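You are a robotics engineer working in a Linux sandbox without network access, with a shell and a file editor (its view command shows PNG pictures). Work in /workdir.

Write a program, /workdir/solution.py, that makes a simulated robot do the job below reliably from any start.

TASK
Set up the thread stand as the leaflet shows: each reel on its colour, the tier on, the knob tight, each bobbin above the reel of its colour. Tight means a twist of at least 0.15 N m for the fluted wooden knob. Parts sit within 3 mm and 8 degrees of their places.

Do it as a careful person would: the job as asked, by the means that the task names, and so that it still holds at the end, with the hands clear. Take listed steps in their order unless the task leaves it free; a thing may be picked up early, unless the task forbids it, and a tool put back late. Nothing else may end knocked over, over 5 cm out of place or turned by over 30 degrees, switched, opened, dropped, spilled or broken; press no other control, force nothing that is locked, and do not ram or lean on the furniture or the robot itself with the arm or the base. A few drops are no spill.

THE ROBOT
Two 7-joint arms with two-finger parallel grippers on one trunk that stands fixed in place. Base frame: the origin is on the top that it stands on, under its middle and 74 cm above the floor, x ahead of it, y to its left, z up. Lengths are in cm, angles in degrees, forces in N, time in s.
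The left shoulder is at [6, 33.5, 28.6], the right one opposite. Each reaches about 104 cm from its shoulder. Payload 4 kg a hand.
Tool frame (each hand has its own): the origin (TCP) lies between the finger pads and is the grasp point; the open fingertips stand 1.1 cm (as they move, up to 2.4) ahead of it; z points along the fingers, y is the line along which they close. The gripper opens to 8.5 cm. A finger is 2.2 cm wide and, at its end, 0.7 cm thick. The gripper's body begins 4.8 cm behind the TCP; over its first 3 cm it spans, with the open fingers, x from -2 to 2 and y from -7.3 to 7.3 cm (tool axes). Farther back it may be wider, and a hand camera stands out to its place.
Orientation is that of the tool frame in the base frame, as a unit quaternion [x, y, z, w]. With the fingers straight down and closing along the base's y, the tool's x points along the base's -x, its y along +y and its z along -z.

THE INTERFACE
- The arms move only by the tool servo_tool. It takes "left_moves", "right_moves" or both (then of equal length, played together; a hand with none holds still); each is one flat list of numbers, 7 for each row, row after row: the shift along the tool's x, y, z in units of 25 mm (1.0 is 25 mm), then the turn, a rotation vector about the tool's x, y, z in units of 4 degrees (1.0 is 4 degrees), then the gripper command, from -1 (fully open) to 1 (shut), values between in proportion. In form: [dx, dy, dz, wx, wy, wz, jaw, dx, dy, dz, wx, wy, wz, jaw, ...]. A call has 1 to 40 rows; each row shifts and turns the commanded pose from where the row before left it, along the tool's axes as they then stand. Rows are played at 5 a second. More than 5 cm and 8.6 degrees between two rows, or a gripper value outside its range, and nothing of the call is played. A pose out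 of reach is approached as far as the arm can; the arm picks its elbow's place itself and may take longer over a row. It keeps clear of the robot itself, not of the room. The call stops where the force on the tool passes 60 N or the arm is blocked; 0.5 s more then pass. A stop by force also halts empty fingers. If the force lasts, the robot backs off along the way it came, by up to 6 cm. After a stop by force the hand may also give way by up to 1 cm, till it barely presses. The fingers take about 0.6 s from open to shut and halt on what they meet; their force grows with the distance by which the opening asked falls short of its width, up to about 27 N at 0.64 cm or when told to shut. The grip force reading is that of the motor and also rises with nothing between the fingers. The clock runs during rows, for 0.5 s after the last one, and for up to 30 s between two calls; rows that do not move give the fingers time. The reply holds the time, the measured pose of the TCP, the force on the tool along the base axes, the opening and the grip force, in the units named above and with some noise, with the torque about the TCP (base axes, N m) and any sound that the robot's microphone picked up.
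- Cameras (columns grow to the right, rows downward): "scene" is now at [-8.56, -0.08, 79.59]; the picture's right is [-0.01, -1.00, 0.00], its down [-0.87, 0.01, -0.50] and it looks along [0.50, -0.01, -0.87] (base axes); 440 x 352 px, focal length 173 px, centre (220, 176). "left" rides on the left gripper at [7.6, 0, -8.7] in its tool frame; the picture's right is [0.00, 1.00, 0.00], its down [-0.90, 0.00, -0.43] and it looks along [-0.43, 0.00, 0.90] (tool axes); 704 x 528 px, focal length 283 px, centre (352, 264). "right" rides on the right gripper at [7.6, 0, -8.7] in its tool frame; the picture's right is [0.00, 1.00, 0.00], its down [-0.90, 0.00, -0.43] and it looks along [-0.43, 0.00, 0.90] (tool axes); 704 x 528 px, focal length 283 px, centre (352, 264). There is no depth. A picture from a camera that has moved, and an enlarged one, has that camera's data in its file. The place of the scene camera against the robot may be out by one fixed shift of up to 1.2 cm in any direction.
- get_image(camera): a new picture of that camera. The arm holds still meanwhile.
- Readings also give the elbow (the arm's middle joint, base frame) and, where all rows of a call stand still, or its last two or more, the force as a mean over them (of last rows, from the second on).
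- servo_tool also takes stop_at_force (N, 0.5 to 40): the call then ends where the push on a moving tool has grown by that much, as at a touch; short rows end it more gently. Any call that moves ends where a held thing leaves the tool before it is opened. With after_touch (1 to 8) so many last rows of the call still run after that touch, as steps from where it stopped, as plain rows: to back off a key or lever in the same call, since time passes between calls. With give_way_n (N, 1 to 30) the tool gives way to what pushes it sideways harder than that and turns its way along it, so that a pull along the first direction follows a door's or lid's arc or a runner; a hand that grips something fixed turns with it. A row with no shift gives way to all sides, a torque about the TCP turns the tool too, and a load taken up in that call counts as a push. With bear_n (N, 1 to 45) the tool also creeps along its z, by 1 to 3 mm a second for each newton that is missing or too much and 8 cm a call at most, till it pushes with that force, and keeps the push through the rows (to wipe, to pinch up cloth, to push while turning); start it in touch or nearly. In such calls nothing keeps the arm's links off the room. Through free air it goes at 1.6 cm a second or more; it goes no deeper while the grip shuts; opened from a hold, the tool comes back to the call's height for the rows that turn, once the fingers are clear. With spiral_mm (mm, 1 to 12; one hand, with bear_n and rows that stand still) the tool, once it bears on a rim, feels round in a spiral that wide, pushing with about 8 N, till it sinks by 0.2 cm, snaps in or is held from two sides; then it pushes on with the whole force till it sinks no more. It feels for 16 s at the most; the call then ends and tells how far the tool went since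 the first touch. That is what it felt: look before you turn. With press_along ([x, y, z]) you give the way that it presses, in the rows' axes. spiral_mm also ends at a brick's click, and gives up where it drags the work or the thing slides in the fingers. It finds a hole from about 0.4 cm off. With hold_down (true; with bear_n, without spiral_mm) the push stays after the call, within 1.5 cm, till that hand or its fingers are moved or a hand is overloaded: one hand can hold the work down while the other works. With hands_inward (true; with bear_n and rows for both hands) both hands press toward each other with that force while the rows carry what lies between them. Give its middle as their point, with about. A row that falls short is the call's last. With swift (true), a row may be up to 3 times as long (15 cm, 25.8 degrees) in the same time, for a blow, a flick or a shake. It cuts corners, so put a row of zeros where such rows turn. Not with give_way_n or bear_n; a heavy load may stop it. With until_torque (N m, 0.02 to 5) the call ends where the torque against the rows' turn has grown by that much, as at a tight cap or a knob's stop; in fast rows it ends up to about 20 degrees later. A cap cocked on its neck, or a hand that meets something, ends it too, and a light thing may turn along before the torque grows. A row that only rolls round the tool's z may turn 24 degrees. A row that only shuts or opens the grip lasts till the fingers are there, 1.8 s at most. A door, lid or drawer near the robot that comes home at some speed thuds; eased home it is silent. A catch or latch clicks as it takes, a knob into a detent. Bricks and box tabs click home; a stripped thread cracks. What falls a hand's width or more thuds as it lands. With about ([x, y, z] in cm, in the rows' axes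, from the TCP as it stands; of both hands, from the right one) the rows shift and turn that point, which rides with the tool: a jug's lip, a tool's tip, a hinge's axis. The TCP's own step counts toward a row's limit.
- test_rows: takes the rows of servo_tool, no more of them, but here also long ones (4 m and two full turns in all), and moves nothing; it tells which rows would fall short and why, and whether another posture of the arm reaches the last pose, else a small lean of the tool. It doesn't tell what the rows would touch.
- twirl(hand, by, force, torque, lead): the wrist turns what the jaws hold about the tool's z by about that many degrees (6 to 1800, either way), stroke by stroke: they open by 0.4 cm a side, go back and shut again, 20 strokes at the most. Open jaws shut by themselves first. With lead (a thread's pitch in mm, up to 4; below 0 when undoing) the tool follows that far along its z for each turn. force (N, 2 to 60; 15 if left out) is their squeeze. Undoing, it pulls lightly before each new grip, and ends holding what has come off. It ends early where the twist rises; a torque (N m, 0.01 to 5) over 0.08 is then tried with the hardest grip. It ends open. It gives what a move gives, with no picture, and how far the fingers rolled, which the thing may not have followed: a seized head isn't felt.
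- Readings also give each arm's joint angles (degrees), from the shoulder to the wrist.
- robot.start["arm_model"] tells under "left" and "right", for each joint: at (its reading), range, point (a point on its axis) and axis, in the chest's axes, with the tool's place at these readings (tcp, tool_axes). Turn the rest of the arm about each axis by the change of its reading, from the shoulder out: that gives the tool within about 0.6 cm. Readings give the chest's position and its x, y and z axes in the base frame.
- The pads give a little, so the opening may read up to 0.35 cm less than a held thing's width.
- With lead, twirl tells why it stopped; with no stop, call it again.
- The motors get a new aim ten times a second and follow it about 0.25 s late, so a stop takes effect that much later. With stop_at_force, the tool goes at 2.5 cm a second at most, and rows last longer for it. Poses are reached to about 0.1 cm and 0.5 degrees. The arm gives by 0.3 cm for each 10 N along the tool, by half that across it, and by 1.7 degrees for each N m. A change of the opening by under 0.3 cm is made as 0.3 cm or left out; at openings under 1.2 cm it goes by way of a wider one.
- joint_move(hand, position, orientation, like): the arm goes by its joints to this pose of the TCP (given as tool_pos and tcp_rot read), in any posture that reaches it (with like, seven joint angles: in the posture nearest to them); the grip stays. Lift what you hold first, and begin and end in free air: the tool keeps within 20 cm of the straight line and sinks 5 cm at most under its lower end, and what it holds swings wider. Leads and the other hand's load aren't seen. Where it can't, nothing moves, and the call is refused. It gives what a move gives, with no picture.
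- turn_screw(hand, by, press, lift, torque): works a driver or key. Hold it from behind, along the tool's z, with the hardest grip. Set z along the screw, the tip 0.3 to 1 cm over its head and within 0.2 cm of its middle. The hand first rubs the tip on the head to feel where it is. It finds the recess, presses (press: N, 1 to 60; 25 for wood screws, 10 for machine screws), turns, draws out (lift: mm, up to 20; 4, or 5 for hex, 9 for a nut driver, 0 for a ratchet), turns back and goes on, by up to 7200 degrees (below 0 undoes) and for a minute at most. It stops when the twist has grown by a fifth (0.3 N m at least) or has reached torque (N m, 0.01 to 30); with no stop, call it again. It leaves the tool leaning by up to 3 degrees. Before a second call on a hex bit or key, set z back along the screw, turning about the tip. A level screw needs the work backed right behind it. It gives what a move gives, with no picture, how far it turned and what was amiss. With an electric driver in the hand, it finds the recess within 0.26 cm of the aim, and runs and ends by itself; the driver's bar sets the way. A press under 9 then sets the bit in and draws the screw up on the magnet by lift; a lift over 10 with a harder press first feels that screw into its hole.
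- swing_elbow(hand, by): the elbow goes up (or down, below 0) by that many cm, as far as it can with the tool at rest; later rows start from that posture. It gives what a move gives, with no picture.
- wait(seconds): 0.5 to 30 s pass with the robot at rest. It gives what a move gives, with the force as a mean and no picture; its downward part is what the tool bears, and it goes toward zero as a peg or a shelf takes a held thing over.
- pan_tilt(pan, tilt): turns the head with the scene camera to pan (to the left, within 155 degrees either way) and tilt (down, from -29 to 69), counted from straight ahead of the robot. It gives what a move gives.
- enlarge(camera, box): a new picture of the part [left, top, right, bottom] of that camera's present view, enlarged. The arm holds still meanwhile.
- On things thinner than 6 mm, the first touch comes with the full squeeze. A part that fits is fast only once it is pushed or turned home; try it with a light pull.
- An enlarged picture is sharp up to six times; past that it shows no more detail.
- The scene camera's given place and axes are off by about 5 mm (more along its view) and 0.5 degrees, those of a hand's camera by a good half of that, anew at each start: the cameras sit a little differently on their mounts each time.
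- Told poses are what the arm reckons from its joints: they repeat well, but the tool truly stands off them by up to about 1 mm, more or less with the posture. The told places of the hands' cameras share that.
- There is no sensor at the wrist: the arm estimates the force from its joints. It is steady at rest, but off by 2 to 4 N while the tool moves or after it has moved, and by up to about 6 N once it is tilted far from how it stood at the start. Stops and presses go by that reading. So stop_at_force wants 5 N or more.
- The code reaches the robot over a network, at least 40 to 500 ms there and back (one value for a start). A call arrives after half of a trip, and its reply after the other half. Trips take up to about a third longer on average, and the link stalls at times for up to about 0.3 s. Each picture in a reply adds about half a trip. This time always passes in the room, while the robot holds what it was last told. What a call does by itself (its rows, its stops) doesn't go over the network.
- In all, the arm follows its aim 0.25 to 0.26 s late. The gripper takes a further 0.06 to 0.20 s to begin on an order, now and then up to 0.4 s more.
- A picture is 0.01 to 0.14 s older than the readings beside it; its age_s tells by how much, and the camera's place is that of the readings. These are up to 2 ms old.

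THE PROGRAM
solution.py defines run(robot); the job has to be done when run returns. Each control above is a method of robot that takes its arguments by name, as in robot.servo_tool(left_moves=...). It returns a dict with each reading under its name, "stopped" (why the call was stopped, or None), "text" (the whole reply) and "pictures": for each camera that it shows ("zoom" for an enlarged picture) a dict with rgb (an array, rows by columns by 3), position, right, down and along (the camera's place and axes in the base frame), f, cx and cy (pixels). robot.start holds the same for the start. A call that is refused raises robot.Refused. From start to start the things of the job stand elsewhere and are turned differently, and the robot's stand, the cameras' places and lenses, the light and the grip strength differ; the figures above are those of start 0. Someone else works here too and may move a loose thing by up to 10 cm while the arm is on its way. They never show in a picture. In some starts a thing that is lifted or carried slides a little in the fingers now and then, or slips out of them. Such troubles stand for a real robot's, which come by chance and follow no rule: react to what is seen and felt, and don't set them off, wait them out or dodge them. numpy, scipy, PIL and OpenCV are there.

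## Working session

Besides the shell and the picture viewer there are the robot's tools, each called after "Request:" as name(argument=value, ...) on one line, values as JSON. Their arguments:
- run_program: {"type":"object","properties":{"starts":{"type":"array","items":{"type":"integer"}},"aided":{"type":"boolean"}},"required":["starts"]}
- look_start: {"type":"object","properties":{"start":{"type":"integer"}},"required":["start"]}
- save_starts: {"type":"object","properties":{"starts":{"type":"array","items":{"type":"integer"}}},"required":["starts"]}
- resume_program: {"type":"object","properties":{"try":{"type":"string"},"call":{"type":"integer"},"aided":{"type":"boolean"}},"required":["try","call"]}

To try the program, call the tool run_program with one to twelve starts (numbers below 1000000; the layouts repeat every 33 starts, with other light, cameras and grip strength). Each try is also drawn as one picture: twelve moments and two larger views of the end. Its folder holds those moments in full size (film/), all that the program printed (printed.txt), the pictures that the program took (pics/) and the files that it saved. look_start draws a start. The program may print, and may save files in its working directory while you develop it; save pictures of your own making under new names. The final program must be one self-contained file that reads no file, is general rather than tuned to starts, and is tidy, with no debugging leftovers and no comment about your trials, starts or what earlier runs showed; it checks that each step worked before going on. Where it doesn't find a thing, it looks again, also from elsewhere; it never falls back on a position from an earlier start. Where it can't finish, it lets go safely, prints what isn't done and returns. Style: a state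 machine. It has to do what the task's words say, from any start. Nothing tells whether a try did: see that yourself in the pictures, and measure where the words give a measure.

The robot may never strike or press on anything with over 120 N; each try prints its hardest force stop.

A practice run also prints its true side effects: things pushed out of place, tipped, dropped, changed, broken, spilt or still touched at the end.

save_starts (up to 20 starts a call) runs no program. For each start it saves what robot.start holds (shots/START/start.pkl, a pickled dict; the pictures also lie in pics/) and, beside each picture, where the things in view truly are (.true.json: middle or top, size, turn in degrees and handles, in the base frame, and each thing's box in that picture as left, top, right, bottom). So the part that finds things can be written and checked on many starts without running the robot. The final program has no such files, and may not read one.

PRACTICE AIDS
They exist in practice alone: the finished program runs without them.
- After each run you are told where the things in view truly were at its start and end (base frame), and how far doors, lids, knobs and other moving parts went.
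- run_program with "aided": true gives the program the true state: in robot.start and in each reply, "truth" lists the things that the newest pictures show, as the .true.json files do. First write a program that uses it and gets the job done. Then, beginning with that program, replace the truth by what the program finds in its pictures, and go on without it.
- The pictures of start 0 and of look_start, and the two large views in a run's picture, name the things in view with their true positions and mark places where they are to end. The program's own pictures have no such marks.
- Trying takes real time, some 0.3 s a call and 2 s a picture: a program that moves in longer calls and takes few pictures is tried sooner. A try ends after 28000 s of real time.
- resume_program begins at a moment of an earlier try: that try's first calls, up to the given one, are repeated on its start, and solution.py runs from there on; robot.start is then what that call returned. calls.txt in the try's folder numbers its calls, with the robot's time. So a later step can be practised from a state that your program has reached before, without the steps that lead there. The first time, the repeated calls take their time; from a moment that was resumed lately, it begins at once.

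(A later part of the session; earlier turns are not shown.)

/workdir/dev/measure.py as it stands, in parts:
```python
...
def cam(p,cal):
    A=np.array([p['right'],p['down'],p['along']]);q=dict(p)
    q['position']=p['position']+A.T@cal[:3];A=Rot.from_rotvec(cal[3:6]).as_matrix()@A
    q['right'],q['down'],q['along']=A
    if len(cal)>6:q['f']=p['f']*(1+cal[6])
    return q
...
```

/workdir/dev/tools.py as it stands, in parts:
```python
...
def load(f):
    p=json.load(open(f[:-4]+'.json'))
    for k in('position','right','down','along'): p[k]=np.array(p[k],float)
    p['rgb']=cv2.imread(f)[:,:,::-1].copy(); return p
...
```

View /workdir/v/a.png

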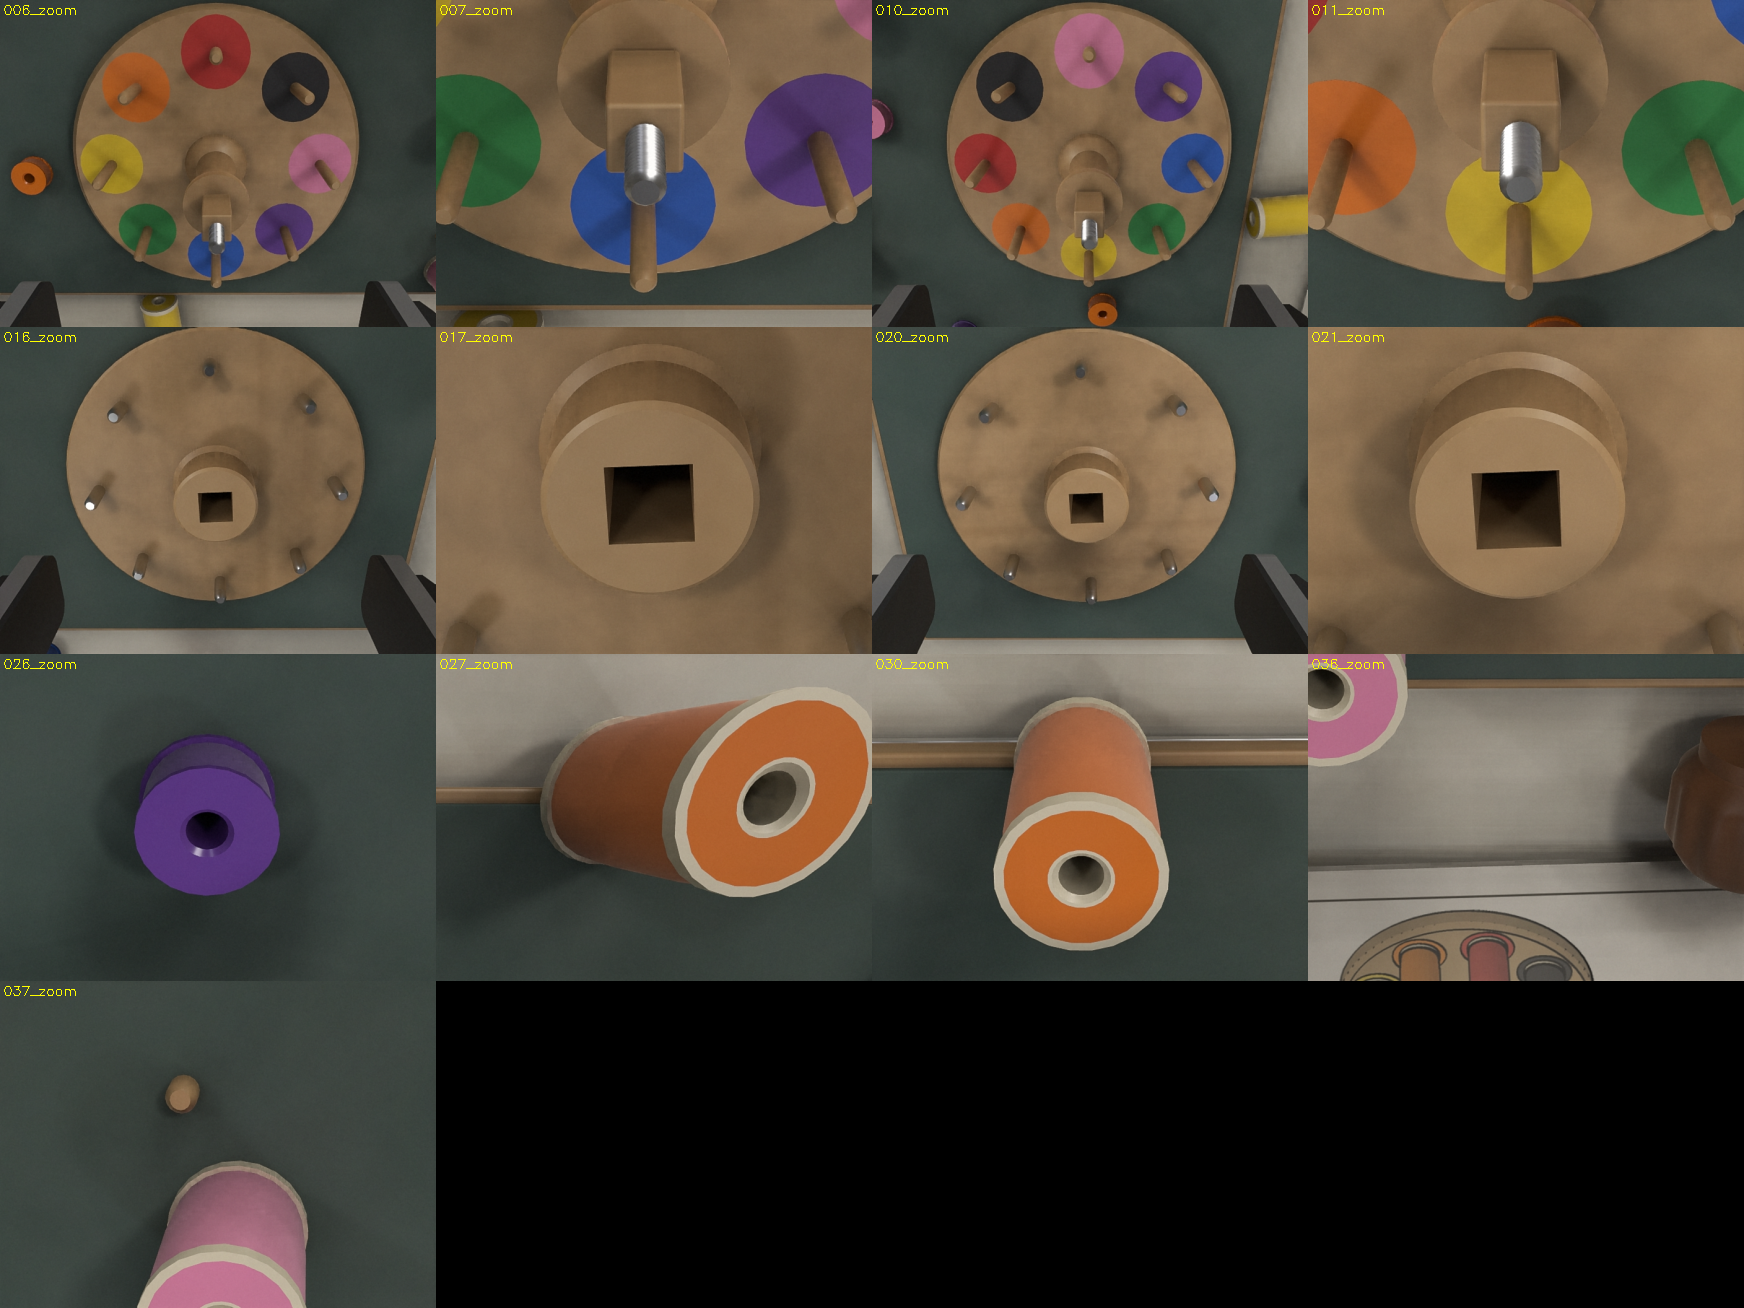

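```bash
cd /workdir; cat > src/00_head.py <<'E'
"""Sets up the thread stand: reels, tier, knob and bobbins, in the leaflet's order.

Lengths are in cm, angles in degrees, places in the robot's base frame.
"""
import itertools
from dataclasses import dataclass, field

import cv2
import numpy as np
from scipy.optimize import least_squares, linear_sum_assignment
from scipy.spatial.transform import Rotation
E
cat > src/10_geometry.py <<'E'
# ------------------------------------------------------------------ geometry

UP = np.array([0., 0., 1.])


def unit(v):
    return v / (np.linalg.norm(v, axis=-1, keepdims=True) + 1e-12)


def wrap(angle, period=360.):
    return (angle + period / 2) % period - period / 2


def bearing(v):
    return float(np.degrees(np.arctan2(v[1], v[0])))


def between(a, b):
    """The angle between two directions."""
    return float(np.degrees(np.arccos(np.clip(unit(a) @ unit(b), -1, 1))))


def towards(azimuth, lean=90.):
    """The direction that leans from straight up to that azimuth."""
    a, t = np.radians([azimuth, lean])
    return np.array([np.cos(a) * np.sin(t), np.sin(a) * np.sin(t), np.cos(t)])


def turn(axis, angle):
    return Rotation.from_rotvec(np.radians(angle) * unit(np.asarray(axis, float))).as_matrix()


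def swing(a, b):
    """The shortest turn that takes direction a to direction b."""
    axis = np.cross(a, b)
    return turn(axis if np.linalg.norm(axis) > 1e-6 else [1, 0, 0], between(a, b))


def frame(heading, tilt=0., roll=0.):
    """Tool axes: fingers down and the camera on the heading's side; a tilt lifts the camera."""
    return Rotation.from_euler('ZYX', [heading, -tilt, 180 + roll], degrees=True).as_matrix()


def frame_angles(R):
    heading, pitch, roll = Rotation.from_matrix(R).as_euler('ZYX', degrees=True)
    return np.array([heading, -pitch, wrap(roll - 180)])


def grid(xs, ys=(0.,), zs=(0.,)):
    return np.array(np.meshgrid(xs, ys, zs, indexing='ij'), float).reshape(3, -1).T


def span(reach, step):
    count = int(np.ceil(reach / step))
    return np.arange(-count, count + 1) * step


class Pose:
    def __init__(self, p=(0, 0, 0), R=np.eye(3)):
        self.p = np.array(p, float)
        self.R = R

    def __matmul__(self, other):
        return Pose(self.apply(other.p), self.R @ other.R)

    def apply(self, points):
        return np.asarray(points, float) @ self.R.T + self.p

    def local(self, points):
        return (np.asarray(points, float) - self.p) @ self.R

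    def inverse(self):
        return Pose(-self.p @ self.R, self.R.T)

    def shifted(self, shift):
        return Pose(self.p + shift, self.R)

    def turned(self, R):
        return Pose(self.p, R @ self.R)

    def gap(self, other):
        """Distance and angle to another pose."""
        angle = Rotation.from_matrix(self.R.T @ other.R).magnitude()
        return np.linalg.norm(other.p - self.p), np.degrees(angle)

    @property
    def axis(self):
        return self.R[:, 2]

    @property
    def yaw(self):
        return bearing(self.R[:, 0])

    @property
    def lean(self):
        return between(self.axis, UP)
E
cat > src/20_shapes.py <<'E'
# -------------------------------------------------------------------- shapes

PROBE_STEPS = np.array([.06, .15, .3, .5, .8, 1.2, 1.7, 2.3, 3., 3.8, 4.7, 5.7, 6.8, 8., 9.5, 11.])


class Shape:
    """A rigid thing: the edges that show in a picture and the turned solids that hide them."""

    def __init__(self, name, radius=0., bottom=0., top=0., spacing=.25):
        self.name, self.radius, self.bottom, self.top = name, radius, bottom, top
        self.spacing = spacing
        self.points, self.tangents = np.zeros((0, 3)), np.zeros((0, 3))
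        self.flanks, self.solids = [], []
        self.skin = np.zeros((0, 3))

    def add(self, points, tangents):
        self.points = np.vstack([self.points, points])
        self.tangents = np.vstack([self.tangents, tangents])

    def ring(self, r, z, at=(0, 0)):
        out = circle(1., 0., int(np.clip(2 * np.pi * r / self.spacing, 6, 96)))
        self.add(out * r + [at[0], at[1], z], np.cross(UP, out))

    def line(self, a, b, spacing=None):
        a, b = np.array(a, float), np.array(b, float)
        count = int(np.ceil(np.linalg.norm(b - a) / (spacing or self.spacing)))
        share = (np.arange(count)[:, None] + .5) / count
        self.add(a + share * (b - a), np.tile(unit(b - a), (count, 1)))

    def loop(self, corners, spacing=None):
        for a, b in zip(corners, np.roll(corners, 1, axis=0)):
            self.line(a, b, spacing)

    def flank(self, r0, z0, r1, z1, at=(0, 0)):
        """A cone or cylinder, which shows by its two outlines."""
        count = int(np.ceil(np.hypot(r1 - r0, z1 - z0) / self.spacing))
        for share in (np.arange(count) + .5) / count:
            self.flanks.append((at[0], at[1], z0 + share * (z1 - z0), r0 + share * (r1 - r0),
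                                (r1 - r0) / (z1 - z0)))

    def solid(self, profile, at=(0, 0)):
        self.solids.append((np.array(at[:2], float), np.array(profile, float)))

    def with_solids(self, solids):
        """The same edges, with further solids in front of them."""
        other = Shape(self.name)
        other.__dict__.update(self.__dict__, solids=self.solids + solids)
        return other

    def visible(self, points, eye):
        steps = PROBE_STEPS[PROBE_STEPS < 3 * self.radius]
        probes = points[:, None] + steps[:, None] * unit(eye - points)[:, None]
        hidden = np.zeros(len(points), bool)
        for at, profile in self.solids:
            r = np.interp(probes[..., 2], profile[:, 1], profile[:, 0], left=0, right=0)
            hidden |= (np.hypot(probes[..., 0] - at[0], probes[..., 1] - at[1]) < r - .015).any(1)
        return ~hidden

    def edges(self, eye):
        """Points and tangents of the edges seen from eye, all in the shape's own frame."""
        points, tangents = [self.points], [self.tangents]
        if self.flanks:
            x, y, z, r, slope = np.array(self.flanks).T
            cosine = (r + slope * (eye[2] - z)) / (np.hypot(eye[0] - x, eye[1] - y) + 1e-9)
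            for side in (-1, 1):
                a = np.arctan2(eye[1] - y, eye[0] - x) + side * np.arccos(np.clip(cosine, -1, 1))
                c, s, shown = np.cos(a), np.sin(a), abs(cosine) < .9
                points.append(np.stack([x + r * c, y + r * s, z], 1)[shown])
                tangents.append(np.stack([slope * c, slope * s, np.ones(len(c))], 1)[shown])
        points, tangents = np.vstack(points), np.vstack(tangents)
        shown = self.visible(points, eye)
        return points[shown], tangents[shown]

    def drop(self, axis):
        """How far the lowest point lies under the origin when the shape's axis points that way."""
        r, z = self.solids[0][1].T
        return float(np.max(r * np.hypot(axis[0], axis[1]) - z * axis[2]))


def circle(r, z, count):
    a = np.arange(count) * 2 * np.pi / count
    return np.stack([r * np.cos(a), r * np.sin(a), np.full(count, z)], 1)


def square(half_x, half_y, z):
    return np.array([[half_x, half_y, z], [-half_x, half_y, z], [-half_x, -half_y, z], [half_x, -half_y, z]])


def make_reel():
    shape = Shape('reel', 1.35, -2.2, 2.2)
    shape.solid([(1.34, -2.2), (1.34, -1.95), (1.29, -1.94), (1.29, 1.94), (1.34, 1.95), (1.34, 2.2)])
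    shape.flank(1.3, -1.9, 1.3, 1.9)
    for end in (-1, 1):
        for r, z in (1.345, 2.2), (1.19, 2.2), (.52, 2.2), (1.32, 1.94):
            shape.ring(r, end * z)
    shape.skin = np.vstack([circle(.85, z, 16) for z in (-2.21, 2.21)] + [circle(1.3, z, 12) for z in (-1, 0, 1)])
    return shape


def make_bobbin():
    shape = Shape('bobbin', 1.025, -.58, .58, .2)
    shape.solid([(1.02, -.58), (1.02, -.48), (.94, -.47), (.94, .47), (1.02, .48), (1.02, .58)])
    shape.flank(.94, -.45, .94, .45)
    for end in (-1, 1):
        shape.ring(1.025, end * .58)
        shape.ring(.3, end * .58)
    shape.skin = np.vstack([circle(.7, z, 16) for z in (-.59, .59)] + [circle(.95, z, 16) for z in (-.2, .2)])
    return shape


def make_knob():
    shape = Shape('knob', 1.6, -1.5, 1.5)
    profile = [(1.15, -1.5), (1.15, -1.0), (1.55, -.5), (1.55, 1.), (1.15, 1.5)]
    shape.solid(profile)
    for a, b in zip(profile, profile[1:]):
        shape.flank(*a, *b)
    for r, z in (1.15, -1.5), (.3, -1.5), (1.15, 1.5), (1.55, -.5), (1.55, 1.):
        shape.ring(r, z)
    shape.skin = np.vstack([circle(.8, z, 12) for z in (-1.51, 1.51)] + [circle(1.6, z, 16) for z in (0, .6)])
    return shape


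BASE_TOP, PEG_TOP, SHOULDER, SPIGOT_TOP, STUD_TOP = 1.6, 5., 7.5, 9.63, 11.3
TIER_DISC, PIN_TOP, HUB_TOP, HUB_RADIUS = .8, 2., 2.5, 1.6
PEGS, PINS = circle(6., 0., 8), circle(4.9, 0., 8)


def make_base():
    shape = Shape('base', 8.3, 0., STUD_TOP, .4)
    shape.solid([(8.3, 0), (8.3, 1.17), (8., BASE_TOP), (1.2, BASE_TOP + .01), (1.2, 6.5), (1.5, SHOULDER),
                 (.6, SHOULDER + .01), (.6, SPIGOT_TOP), (.28, SPIGOT_TOP + .01), (.28, STUD_TOP - .1)])
    shape.ring(8.3, 1.17)
    shape.ring(1.5, SHOULDER)
    shape.flank(.3, SPIGOT_TOP + .2, .3, STUD_TOP - .2)
    for peg in PEGS:
        shape.ring(1.785, BASE_TOP + .01, peg)
        shape.flank(.3, BASE_TOP + .3, .3, PEG_TOP - .5, peg)
    return shape


def make_tier():
    shape = Shape('tier', 6.2, 0., HUB_TOP, .3)
    shape.solid([(6.2, 0), (6.2, .58), (6., TIER_DISC), (HUB_RADIUS, TIER_DISC + .01),
                 (HUB_RADIUS, HUB_TOP - .1), (1.5, HUB_TOP)])
    shape.ring(6.2, .58)
    shape.ring(1.5, HUB_TOP)
    shape.loop(square(.62, .62, HUB_TOP), .12)
    for pin in PINS:
        shape.flank(.25, TIER_DISC + .1, .25, PIN_TOP - .15, pin)
        shape.ring(.16, PIN_TOP, pin)
    return shape


REEL, BOBBIN, KNOB, BASE, TIER = make_reel(), make_bobbin(), make_knob(), make_base(), make_tier()
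E
cat > src/30_vision.py <<'E'
# -------------------------------------------------------------------- vision

FREE = (0, 1, 2, 3, 4, 5)
LEVEL = (0, 1, 2, 5)
RESTING = (0, 1, 5)


class View:
    """A picture with its camera; mount is the camera's true pose in the frame that was told."""

    def __init__(self, picture, mount=Pose()):
        axes = np.array([picture['right'], picture['down'], picture['along']], float).T
        self.told = Pose(picture['position'], Rotation.from_matrix(axes).as_matrix())
        self.camera = self.told @ mount
        self.rgb = np.asarray(picture['rgb'], np.float32)
        self.f = float(picture['f'])
        self.centre = np.array([picture['cx'], picture['cy']], float) - .5
        self.size = np.array(self.rgb.shape[1::-1])
        self.blocked = np.zeros(self.rgb.shape[:2], np.uint8)
        self.tone = np.log(self.rgb + 25)
        self.cache = {}

    def project(self, points):
        local = self.camera.local(points)
        return self.centre + self.f * local[..., :2] / np.maximum(local[..., 2:], .1)

    def ray(self, uv):
        xy = (np.asarray(uv, float) - self.centre) / self.f
        return np.concatenate([xy, np.ones_like(xy[..., :1])], -1) @ self.camera.R.T

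    def at_height(self, uv, z):
        ray = self.ray(uv)
        return self.camera.p + ray * (z - self.camera.p[2]) / np.minimum(ray[..., 2:], -1e-3)

    def scale(self, point):
        """Pixels per cm at that point."""
        return self.f / max(self.camera.local(point)[2], 1.)

    def block(self, corners):
        """Marks the picture of a convex body as hiding what is behind it."""
        if (self.camera.local(corners)[:, 2] > .5).all():
            hull = cv2.convexHull(np.clip(self.project(corners), -2e4, 2e4).astype(np.int32))
            cv2.fillConvexPoly(self.blocked, hull, 1)

    def shows(self, uv):
        inside = ((uv > 2) & (uv < self.size - 3)).all(-1)
        column, row = np.moveaxis(np.clip(np.rint(uv), 0, self.size - 1).astype(int), -1, 0)
        return inside & (self.blocked[row, column] == 0)

    def blurred(self, sigma):
        key = 'blur', round(2 * np.log2(sigma))
        if key not in self.cache:
            self.cache[key] = cv2.GaussianBlur(self.tone, (0, 0), 2 ** (key[1] / 2))
        return self.cache[key]

    def grain(self, cell):
        """Edge directions in cells of about that many pixels, as complex numbers of twice their angle."""
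        key = 'grain', max(0, round(2 * np.log2(cell)))
        if key not in self.cache:
            size = np.rint(self.size / 2 ** (key[1] / 2)).astype(int)
            small = cv2.resize(self.tone, tuple(size), interpolation=cv2.INTER_AREA)
            small = cv2.GaussianBlur(small, (0, 0), .6)
            gx, gy = (cv2.Sobel(small, -1, *order, scale=1 / 8) for order in ((1, 0), (0, 1)))
            xx, yy, xy = (gx * gx).sum(2), (gy * gy).sum(2), (gx * gy).sum(2)
            floor = .03 ** 2 + 2 * np.percentile(xx + yy, 25)
            directions = (xx - yy + 2j * xy) / (xx + yy + floor)
            directions[cv2.resize(self.blocked, tuple(size), interpolation=cv2.INTER_NEAREST) > 0] = 0
            directions[[0, -1]] = directions[:, [0, -1]] = 0
            self.cache[key] = directions.astype(np.complex64), size / self.size
        return self.cache[key]

    def edges_near(self, uv, normals, reach):
        """For each point the offset along its normal to the likeliest edge, and that edge's strength."""
        step = max(.5, reach / 5)
        offsets = np.arange(-8, 9) * step
        tangents = normals[:, ::-1] * [-1, 1]
        image, profile = self.blurred(max(.7, .8 * step)), 0
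        for side in (-2, 0, 2):
            at = (uv + side * max(step, 1) * tangents)[:, None] + offsets[:, None] * normals[:, None]
            at = at.astype(np.float32)
            profile = profile + cv2.remap(image, at[..., 0], at[..., 1], cv2.INTER_LINEAR,
                                          borderMode=cv2.BORDER_REPLICATE) / 3
        slope = np.linalg.norm(profile[:, 2:] - profile[:, :-2], axis=2) * max(1., .8 / step)
        before, middle, after = slope[:, :-2], slope[:, 1:-1], slope[:, 2:]
        strength = middle ** 2 / (middle ** 2 + .07 ** 2) * ((middle >= before) & (middle > after))
        best = (strength * np.sqrt(middle) * np.exp(-(offsets[2:-2] / reach) ** 2)).argmax(1)
        a, b, c, strength = (x[np.arange(len(uv)), best] for x in (before, middle, after, strength))
        return offsets[2:-2][best] + step * np.clip((a - c) / (2 * (a - 2 * b + c) - 1e-9), -.5, .5), strength

    def colours(self, points):
        uv = self.project(points)
        column, row = np.rint(uv[self.shows(uv)]).astype(int).T
        return np.exp(self.blurred(1.)[row, column]) - 25


def trace(view, shape, pose):
    """The shape's visible edge points, their pixels and the edges' normals in the picture."""
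    points, tangents = shape.edges(pose.local(view.camera.p))
    points = pose.apply(points)
    uv = view.project(points)
    along = unit(view.project(points + .01 * tangents @ pose.R.T) - uv)
    return points, uv, along[:, ::-1] * [1, -1]


def match(view, shape, pose, shifts, cell, count=90):
    """For each shift of the pose, how well the picture's edges follow the shape's, from -1 to 1."""
    points, _, normals = trace(view, shape, pose)
    if not len(points):
        return np.zeros(len(shifts))
    picked = np.unique(np.linspace(0, len(points) - 1, count).astype(int))
    directions, shrink = view.grain(cell * view.scale(pose.p))
    wanted = ((normals[picked, 0] - 1j * normals[picked, 1]) ** 2).astype(np.complex64)
    local = view.camera.local(points[picked]).astype(np.float32)
    moved = (shifts @ view.camera.R).astype(np.float32)
    depth = np.maximum(local[:, 2] + moved[:, 2:], .1)
    column, row = (np.clip((local[:, k] + moved[:, k:k + 1]) / depth * np.float32(view.f * shrink[k])
                           + np.float32((view.centre[k] + .5) * shrink[k]),
                           0, directions.shape[1 - k] - 1).astype(np.int32) for k in (0, 1))
    return (directions[row, column] @ wanted).real / len(picked)


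def search(views, shape, poses, shifts, cell, count=90):
    """The best shift of each of the poses, as (score, pose), the best first."""
    found = []
    for pose in poses:
        scores = sum(match(view, shape, pose, shifts, cell, count) for view in views) / len(views)
        found.append((float(scores.max()), pose.shifted(shifts[scores.argmax()])))
    return sorted(found, key=lambda entry: -entry[0])


def sightings(view, shape, pose, reach):
    """Edge points of the shape, with the normals and offsets of the planes in which they are seen."""
    points, uv, normals = trace(view, shape, pose)
    shown = view.shows(uv)
    points, uv, normals = points[shown], uv[shown], normals[shown]
    if not len(points):
        return points, points, np.zeros(0), np.zeros(0)
    reach = max(reach * view.scale(pose.p), 1.5)
    offsets, strength = view.edges_near(uv, normals, reach)
    planes = np.column_stack([normals, -((uv - view.centre) * normals).sum(1) / view.f]) @ view.camera.R.T
    return points, planes, offsets * view.camera.local(points)[:, 2] / view.f, strength


def refine(views, shape, pose, free=FREE, reaches=(.25, .15, .1, .06, .04, .03)):
    """Moves the pose, in its free directions, till the shape's edges lie on those in the pictures."""
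    free = list(free)
    stiffness = np.array([1, 1, 1, 2, 2, 2.])[free]
    for reach in reaches:
        points, planes, offsets, strength = map(np.concatenate, zip(
            *(sightings(view, shape, pose, reach) for view in views)))
        if strength.sum() < 6:
            break
        slopes = np.hstack([planes, np.cross(points - pose.p, planes)])[:, free]
        step = np.zeros(6)
        for _ in range(4):
            weight = strength / (1 + ((offsets - slopes @ step[free]) / max(reach / 3, .012)) ** 2)
            weighted = slopes.T * weight
            step[free] = np.linalg.solve(weighted @ slopes + np.diag(8 * reach ** 2 * stiffness), weighted @ offsets)
        pose = Pose(pose.p + step[:3], Rotation.from_rotvec(step[3:]).as_matrix() @ pose.R)
    return pose


def support(view, shape, pose, cell=.05):
    """How well the edges in sight agree with the pose, from -1 to 1, and how many points are in sight."""
    _, uv, normals = trace(view, shape, pose)
    shown = view.shows(uv)
    if shown.sum() < .3 * len(uv) or shown.sum() < 8:
        return 0., 0
    directions, shrink = view.grain(cell * view.scale(pose.p))
    column, row = ((uv[shown] + .5) * shrink).astype(int).T
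    wanted = (normals[shown, 0] - 1j * normals[shown, 1]) ** 2
    return float((directions[row, column] * wanted).real.mean()), int(shown.sum())
E
cat > dev/lib.py <<'E'
"""dev helper: executes the src modules in this namespace"""
import glob,json,os,time,sys,pickle
for _f in sorted(glob.glob('/workdir/src/*.py')): exec(compile(open(_f).read(),_f,'exec'))
np.set_printoptions(precision=3,suppress=True,linewidth=200)
def pic(f):
    p=json.load(open(f[:-4]+'.json'));p['rgb']=cv2.imread(f)[:,:,::-1].copy();return p
def calpose(c): 
    return Pose(c[:3],Rotation.from_rotvec(c[3:6]).as_matrix())
def draw(view,items,scale=1):
    im=np.ascontiguousarray(np.clip(view.rgb,0,255).astype(np.uint8)[:,:,::-1])
    if scale!=1: im=cv2.resize(im,None,fx=scale,fy=scale,interpolation=cv2.INTER_CUBIC)
    for it in items:
        shape,pose=it[:2]
        _,uv,_=trace(view,shape,pose)
        for u,v in (uv+.5)*scale-.5:
            if abs(u)<5e3 and abs(v)<5e3: cv2.circle(im,(int(u*16),int(v*16)),14,(255,255,0),-1,cv2.LINE_AA,4)
        if len(it)>2:
            u,v=view.project(pose.p)*scale
            if abs(u)<5e3 and abs(v)<5e3: cv2.putText(im,it[2],(int(u)-25,int(v)-22),0,.45,(0,255,255),1,cv2.LINE_AA)
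    return im
def sheet(ims,cols,f,scale=1):
    ims=[cv2.resize(i,(int(704*scale),int(528*scale)),interpolation=cv2.INTER_AREA) for i in ims]
    while len(ims)%cols: ims.append(ims[0]*0)
    cv2.imwrite(f,np.vstack([np.hstack(ims[i:i+cols]) for i in range(0,len(ims),cols)]))
E
cat > /tmp/k.py <<'E'
exec(open('/workdir/dev/lib.py').read())
ims=[]
for run,c in(('009_start0',(25.7,2.4,1.6)),('009_start16',(41.7,-3.8,2.6))):
    V=[View(pic(f)) for f in sorted(glob.glob(f'runs/{run}/pics/*_zoom.png'))]
    for v in V:
        t=time.time()
        if run=='009_start0': poses=[Pose(c,swing(UP,towards(a))) for a in range(0,360,15)]
        else: poses=[Pose(c)]
        s,p=search([v],KNOB,poses,grid(span(1.5,.15),span(1.5,.15)),.15)[0];t1=time.time()
        p=refine([v],KNOB,p);print(round(s,2),p.p,p.axis,support(v,KNOB,p),t1-t,time.time()-t1)
        ims.append(draw(v,[(KNOB,p)]))
sheet(ims,3,'v/a.png',.8)
E
python /tmp/k.py
```

```text
0.62 [25.429  2.395  1.967] [-0.692  0.722 -0.007] (0.5980209748782319, 118) 0.017292022705078125 0.023592710494995117
0.71 [25.325  2.551  1.546] [-0.674  0.738 -0.034] (0.6149260192502252, 116) 0.017256498336791992 0.027532100677490234
0.74 [25.624  2.259  1.848] [-0.681  0.731 -0.052] (0.6647701874741234, 106) 0.016218185424804688 0.029456615447998047
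0.55 [25.255  2.424  1.646] [0.893 0.451 0.002] (0.29856480181141154, 118) 0.016454696655273438 0.032804250717163086
0.55 [25.427  2.422  1.797] [-0.513 -0.859  0.002] (0.30115571053569057, 118) 0.016372203826904297 0.03266549110412598
0.63 [42.208 -4.624  3.025] [-0.115  0.124  0.986] (0.5507254969190349, 105) 0.002435445785522461 0.01633429527282715
0.69 [42.876 -4.606  3.528] [ 0.086 -0.048  0.995] (0.6653771445607444, 105) 0.0019183158874511719 0.018217802047729492
0.63 [43.001 -4.63   3.021] [ 0.116 -0.013  0.993] (0.7264585123130656, 113) 0.0019273757934570312 0.018085002899169922
0.65 [42.44  -5.453  3.382] [ 0.036 -0.078  0.996] (0.5901115677775904, 96) 0.0019271373748779297 0.016475200653076172
```

View /workdir/v/a.png

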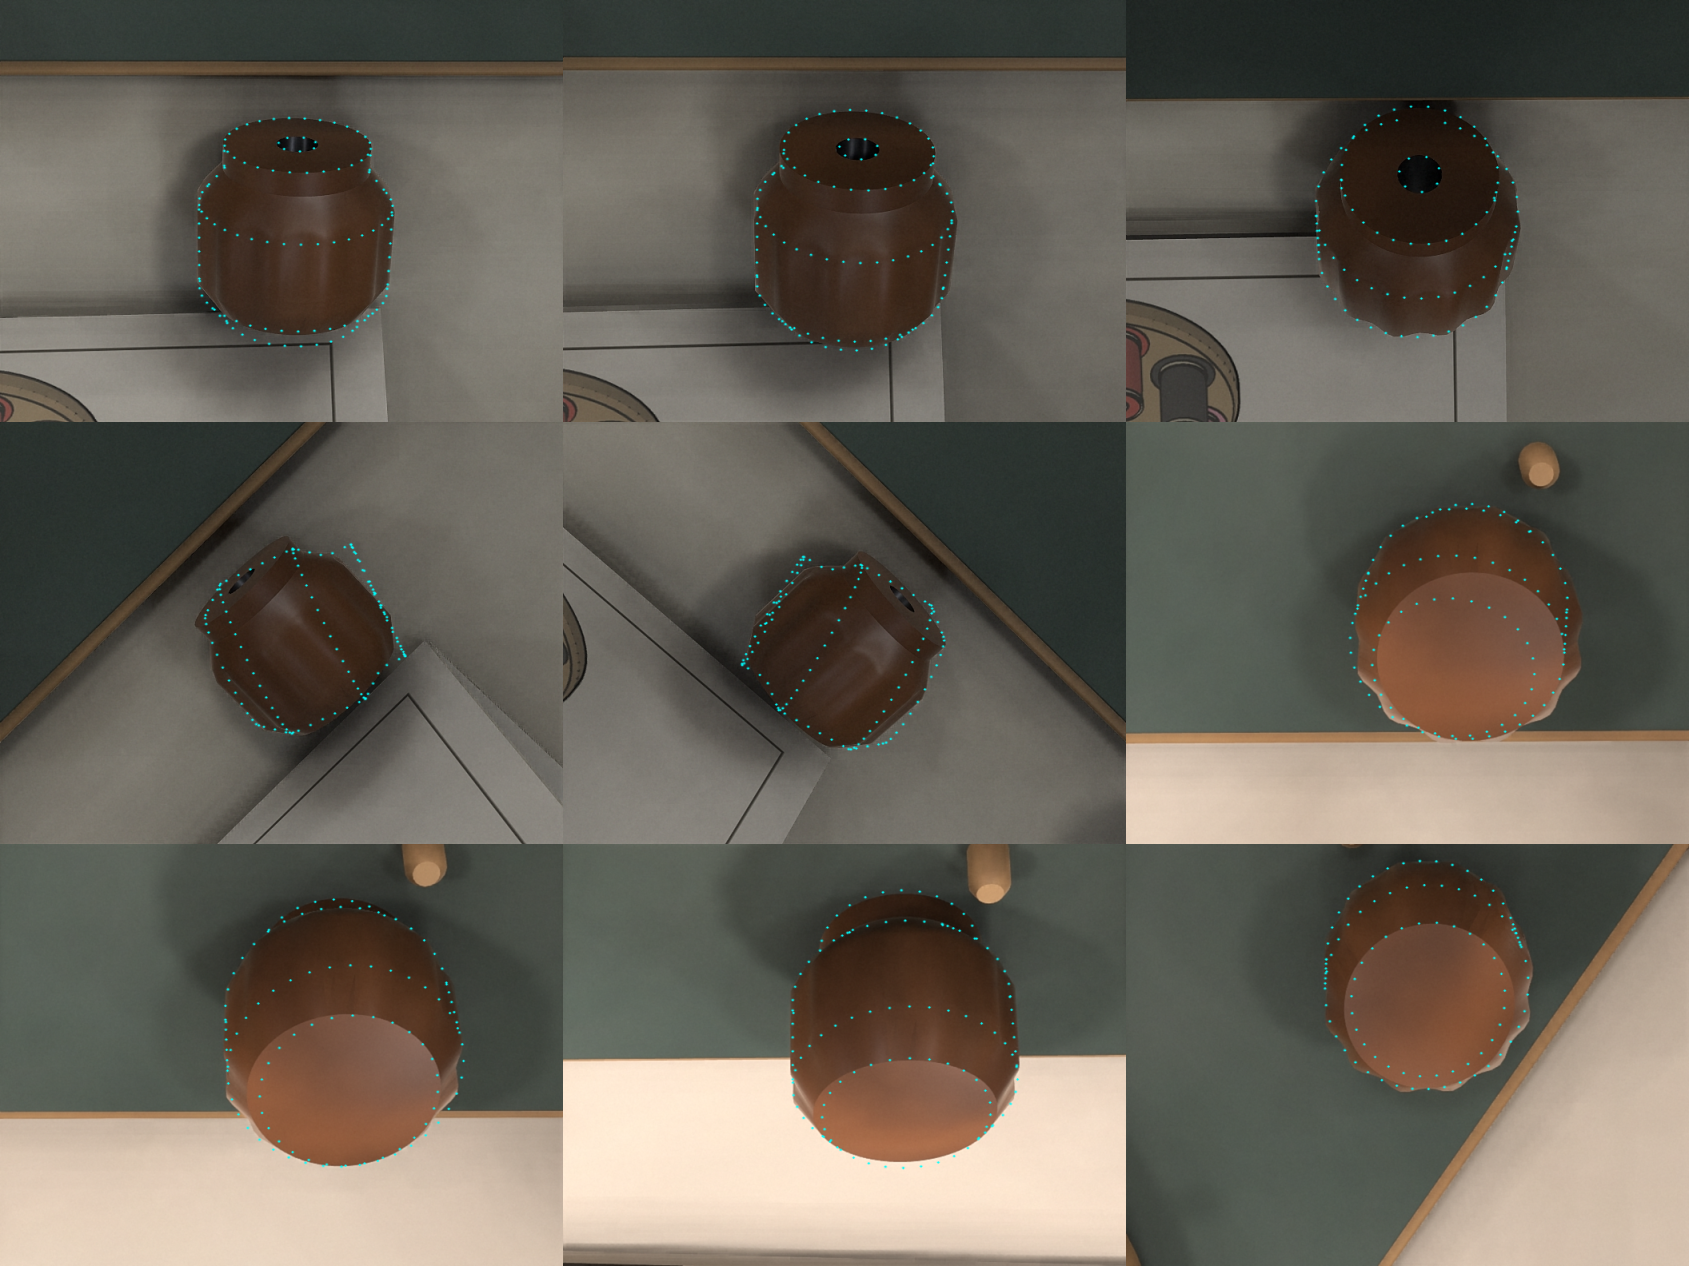

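```bash
cd /workdir; cat >> dev/lib.py <<'E'
def fitdims(make,par,free,sets,reaches=(.2,.12,.08,.05,.03,.02,.02),dof=FREE,calw=1.):
    """sets: list of [views,pose,cal]; shape parameters, poses and camera mounts are fitted together"""
    par=dict(par)
    for reach in reaches:
        shape=make(**par);obs=[]
        for views,pose,cal in sets:
            o=[]
            for v in views:
                v.camera=v.told@calpose(cal)
                sh=shape.with_solids([]);eye=pose.local(v.camera.p)
                sh.visible=lambda p,e:np.ones(len(p),bool)
                P,uv,n=trace(v,sh,pose);vis=shape.visible(pose.local(P),eye)&v.shows(uv)
                off,st=v.edges_near(uv,n,max(1.5,reach*v.scale(pose.p)))
                o.append((eye,uv+off[:,None]*n,n,np.sqrt(st)*vis/v.scale(pose.p)))
            obs.append(o)
        def un(x):
            q=dict(par);q.update(zip(free,x));r=x[len(free):].reshape(-1,12);out=[]
            for (views,pose,cal),y in zip(sets,r):
                m=np.zeros(6);m[list(dof)]=1;d=y[:6]*m
                out.append([views,Pose(pose.p+d[:3],Rotation.from_rotvec(d[3:]).as_matrix()@pose.R),cal+y[6:]])
            return q,out,r
        def res(x):
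            q,S,r=un(x);sh=make(**q);sh.visible=lambda p,e:np.ones(len(p),bool);out=[r[:,:6].ravel()*.01]
            for (views,pose,cal),o in zip(S,obs):
                out.append(cal/np.array([.2,.2,.4,.004,.004,.004])*.01*calw)
                for v,(eye,e,n,w) in zip(views,o):
                    v.camera=v.told@calpose(cal);P=sh.edges(eye)[0]
                    out.append(((v.project(pose.apply(P))-e)*n).sum(1)*w if len(P)==len(e) else w*0)
            return np.concatenate(out)
        r=least_squares(res,np.r_[[par[k] for k in free],np.zeros(12*len(sets))],loss='cauchy',f_scale=max(reach/4,.008),x_scale='jac',max_nfev=12)
        par,S,_=un(r.x);sets[:]=S
    for views,pose,cal in sets:
        for v in views: v.camera=v.told@calpose(cal)
        print('pose',pose.p,pose.axis,'cal',cal)
    print({k:round(float(par[k]),3) for k in free});return par
E
cat > /tmp/k.py <<'E'
exec(open('/workdir/dev/lib.py').read())
def make(rn=1.15,zn=.5,rb=1.58,z1=1.05,z2=2.45,rt=1.27,h=2.9,rh=.32):
    s=Shape('knob',1.6,0,h,.12)
    pr=[(rn,0),(rn,zn),(rb,z1),(rb,z2),(rt,h)];s.solid(pr)
    for a,b in zip(pr,pr[1:]):
        s.spacing=np.hypot(a[0]-b[0],a[1]-b[1])/5.5;s.flank(*a,*b)
    for r,z,n in(rn,0,60),(rh,0,24),(rn,zn,40),(rt,h,60):
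        o=circle(1,0,n);s.add(o*r+[0,0,z],np.cross(UP,o))
    return s
sets=[]
ax=unit(np.array([-.685,.73,0]))
for run,p in(('009_start0',Pose(np.array([25.55,2.35,1.7])-ax*1.5,swing(UP,ax))),('009_start16',Pose((42.55,-4.65,1.3)))):
    V=[View(pic(f)) for f in sorted(glob.glob(f'runs/{run}/pics/*_zoom.png'))]
    p=search(V,make(),[p],grid(span(.6,.1),span(.6,.1),span(.6,.1)),.15)[0][1]
    sets.append([V,p,np.zeros(6)])
P=dict(rn=1.15,zn=.5,rb=1.58,z1=1.05,z2=2.45,rt=1.27,h=2.9,rh=.32)
P=fitdims(make,P,list(P),sets,reaches=(.3,.2,.12,.08,.05,.03,.02,.02))
sheet([draw(v,[(make(**P),p)]) for V,p,c in sets for v in V],3,'v/a.png',.8)
E
time python /tmp/k.py
```

```text
pose [26.443  1.328  1.624] [-0.683  0.73   0.006] cal [ 0.082 -0.247 -0.177 -0.007 -0.004  0.004]
pose [41.786 -4.857  1.224] [ 0.009 -0.007  1.   ] cal [ 0.4   -0.154  0.804 -0.015 -0.01   0.003]
{'rn': 1.192, 'zn': 0.399, 'rb': 1.633, 'z1': 0.955, 'z2': 2.252, 'rt': 1.298, 'h': 2.787, 'rh': 0.332}
real	0m3.240s
user	0m5.703s
sys	0m0.260s
```

View /workdir/v/a.png

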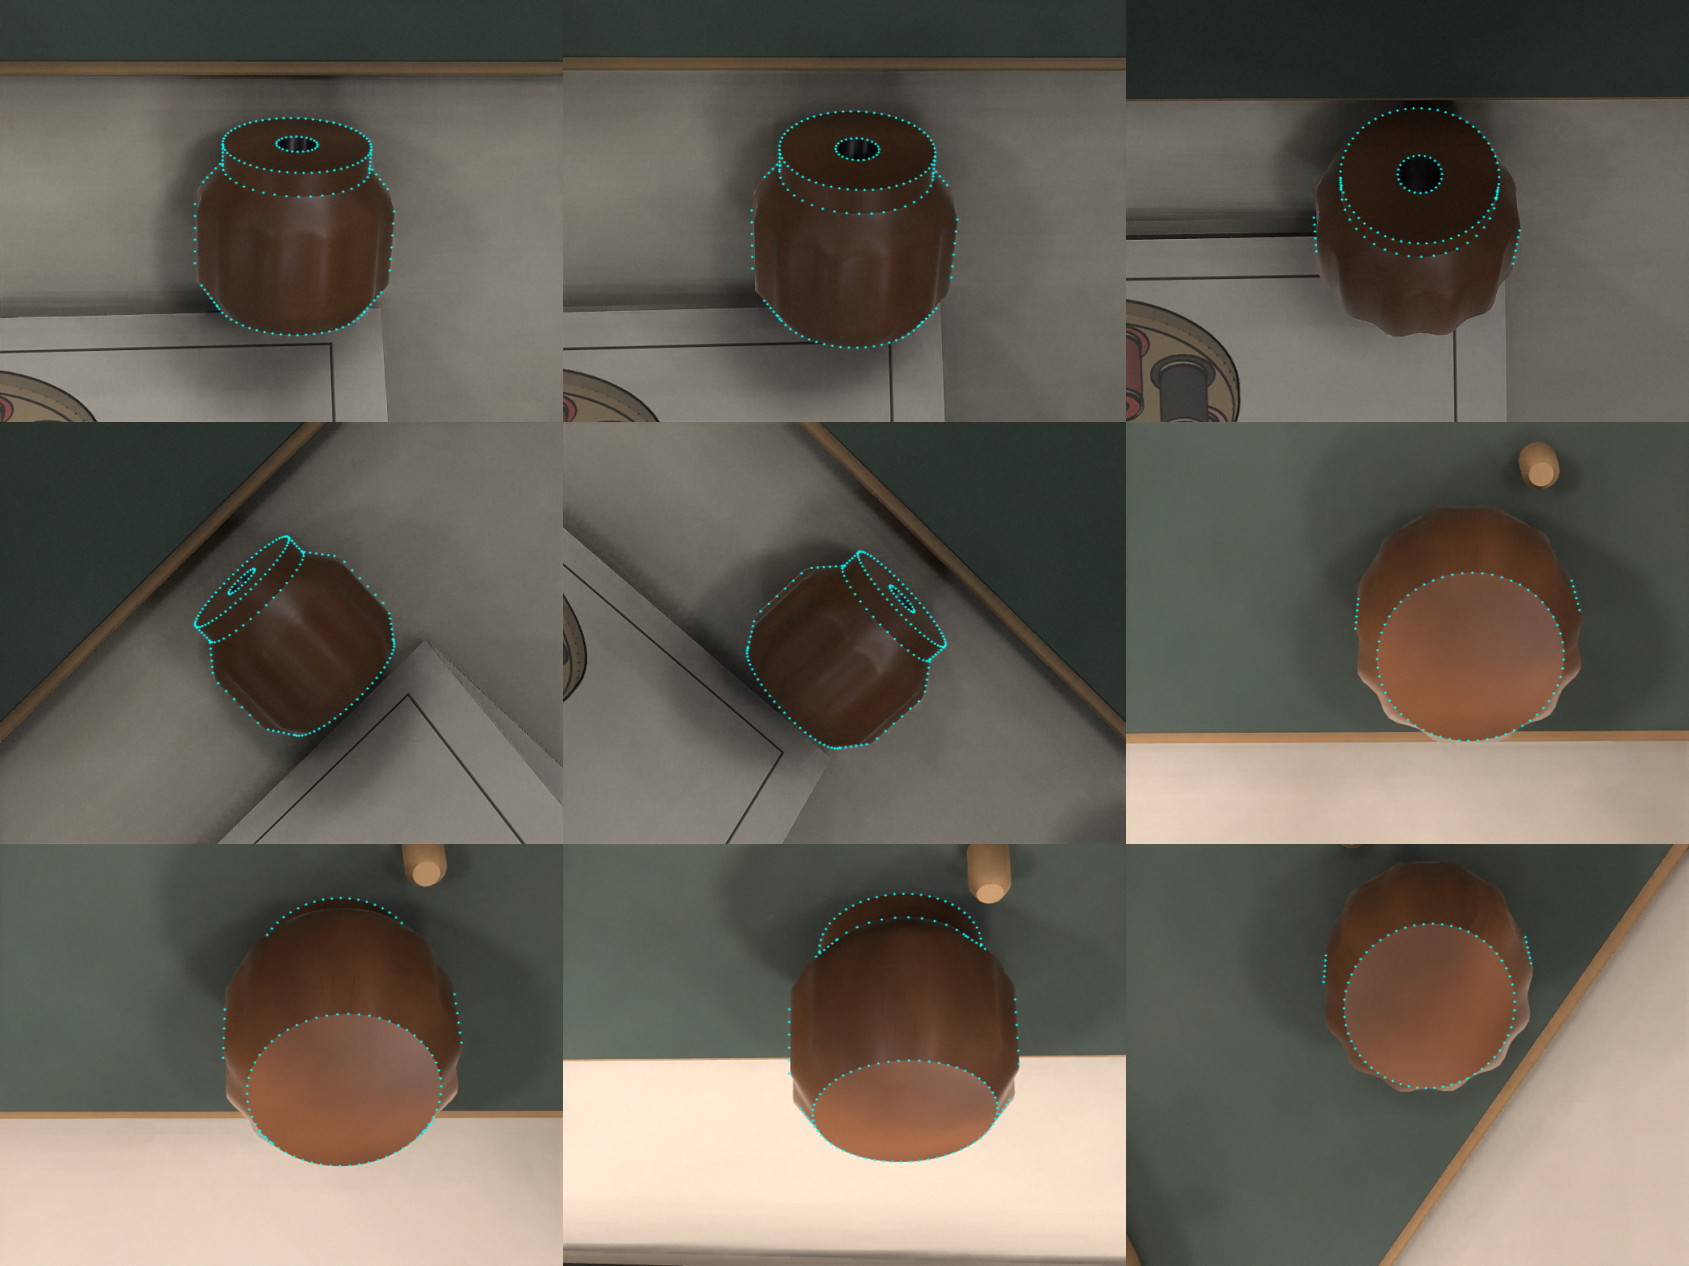

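```bash
cd /workdir; python - <<'E'
import re
s=open('src/20_shapes.py').read()
s=s.replace('''        self.points, self.tangents = np.zeros((0, 3)), np.zeros((0, 3))
''','''        self.points, self.tangents, self.smooth = np.zeros((0, 3)), np.zeros((0, 3)), np.zeros(0, bool)
''')
s=s.replace('''    def add(self, points, tangents):
        self.points = np.vstack([self.points, points])
        self.tangents = np.vstack([self.tangents, tangents])

    def ring(self, r, z, at=(0, 0)):
        out = circle(1., 0., int(np.clip(2 * np.pi * r / self.spacing, 6, 96)))
        self.add(out * r + [at[0], at[1], z], np.cross(UP, out))
''','''    def add(self, points, tangents, smooth=False):
        """A smooth edge shows only where it is part of the outline."""
        self.points = np.vstack([self.points, points])
        self.tangents = np.vstack([self.tangents, tangents])
        self.smooth = np.append(self.smooth, np.full(len(points), smooth))

    def ring(self, r, z, at=(0, 0), smooth=False):
        out = circle(1., 0., int(np.clip(2 * np.pi * r / self.spacing, 6, 96)))
        self.add(out * r + [at[0], at[1], z], np.cross(UP, out), smooth)
''')
s=s.replace('''        points, tangents = [self.points], [self.tangents]
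''','''        marked = ~self.smooth
        marked[self.smooth] = self.visible(self.points[self.smooth], 2 * self.points[self.smooth] - eye)
        points, tangents = [self.points[marked]], [self.tangents[marked]]
''')
a=s.index('def make_knob');b=s.index('BASE_TOP, PEG')
s=s[:a]+'''def make_knob():
    shape = Shape('knob', 1.66, -1.4, 1.4)
    profile = [(1.2, -1.4), (1.2, -1.), (1.64, -.44), (1.64, .86), (1.3, 1.4)]
    shape.solid(profile)
    for a, b in zip(profile, profile[1:]):
        shape.flank(*a, *b)
    for r, z in (1.195, -1.4), (.33, -1.4), (1.3, 1.4):
        shape.ring(r, z)
    for r, z in profile[2:4]:
        shape.ring(r - .01, z, smooth=True)
    shape.skin = np.vstack([circle(.8, z, 12) for z in (-1.41, 1.41)] + [circle(1.65, z, 16) for z in (-.1, .5)])
    return shape


'''+s[b:]
open('src/20_shapes.py','w').write(s)
E
cat > /tmp/k.py <<'E'
exec(open('/workdir/dev/lib.py').read())
cal=np.array([0.108,0.151,0.767,-0.003,0,-0.002])
L=lambda n:View(pic(f'runs/005_start0/pics/{n:03d}_zoom.png'),calpose(cal))
def R(s,r,z,n,at=(0,0)):
    o=circle(1,0,n);s.add(o*r+[at[0],at[1],z],np.cross(UP,o))
def make(r=1.345,h=4.4,rl=1.19,ri=.52,rb=.35,zb=.1,rt=1.3,zf=.26,rf=1.345):
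    s=Shape('reel',1.35,0,h,.2);s.solid([(r,0),(r,zf),(rt-.01,zf+.01),(rt-.01,h-zf-.01),(r,h-zf),(r,h)])
    s.flank(rt,.4,rt,4.)
    for q in(r,h,60),(rl,h,60),(ri,h,30),(r,0,60),(rf,h-zf,60),(rt,zf,60): R(s,*q)
    return s
V=[L(27),L(30)];p=search(V,make(),[Pose((67.7,3.2,1.1))],grid(span(.6,.1),span(.6,.1)),.12)[0][1]
S=[[V,p,cal]];P=fitdims(make,dict(r=1.345,h=4.4,rl=1.19,ri=.52,rt=1.3,zf=.26,rf=1.345),['r','rl','ri','rt','zf','rf'],S,reaches=(.08,.05,.03,.02,.02),calw=.2)
ims=[draw(v,[(make(**P),S[0][1])]) for v in V]
def make(r=1.025,h=1.16,rb=.3,zb=.08,rt=.94,zf=.1,rc=.38):
    s=Shape('b',1.03,0,h,.1);s.solid([(r,0),(r,zf),(rt-.01,zf+.01),(rt-.01,h-zf-.01),(r,h-zf),(r,h)])
    s.flank(rt,.2,rt,1.)
    for q in(r,h,60),(rc,h,30),(r,0,60),(rt,zf,60): R(s,*q)
    return s
V=[L(26)];p=search(V,make(),[Pose((68.1,13.5,1.1))],grid(span(.6,.1),span(.6,.1)),.12)[0][1]
p=refine(V,make(),p,RESTING);ims+=[draw(V[0],[(make(),p)])];print(p.p)
V=[L(6),L(10)];p=search(V,BASE,[Pose((51.8,10.5,1.1),turn(UP,45))],grid(span(.6,.1),span(.6,.1)),.12)[0][1]
for v in V:
    q=refine([v],BASE,p);print(q.p,q.axis,q.yaw,support(v,BASE,q));ims+=[draw(v,[(BASE,q)])]
V=[L(16),L(20)];p=search(V,TIER,[Pose((66.7,26.9,1.1),turn(UP,47))],grid(span(.6,.1),span(.6,.1)),.12)[0][1]
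for v in V:
    q=refine([v],TIER,p);print(q.p,q.axis,q.yaw,support(v,TIER,q));ims+=[draw(v,[(TIER,q)])]
ims+=[draw(L(41-0),[])] if 0 else []
sheet(ims,3,'v/a.png',.85)
E
time python /tmp/k.py
```

```text
pose [67.664  3.131  1.145] [0.004 0.    1.   ] cal [0.132 0.073 0.658 0.001 0.005 0.   ]
{'r': 1.347, 'rl': 1.191, 'ri': 0.52, 'rt': 1.312, 'zf': 0.451, 'rf': -37.053}
[68.033 13.631  1.1  ]
[51.694 10.67   1.116] [ 0.004 -0.007  1.   ] 45.174096373207526 (0.8966615016585339, 458)
[51.894 10.635  1.12 ] [-0.004 -0.003  1.   ] 45.132490595762484 (0.900755373965525, 458)
[66.787 27.041  1.044] [0.001 0.003 1.   ] 47.47863009335404 (0.840640932882381, 279)
[66.581 27.076  1.077] [-0.001  0.001  1.   ] 47.56911558131141 (0.8100325654008109, 283)
real	0m1.223s
user	0m1.989s
sys	0m0.100s
```

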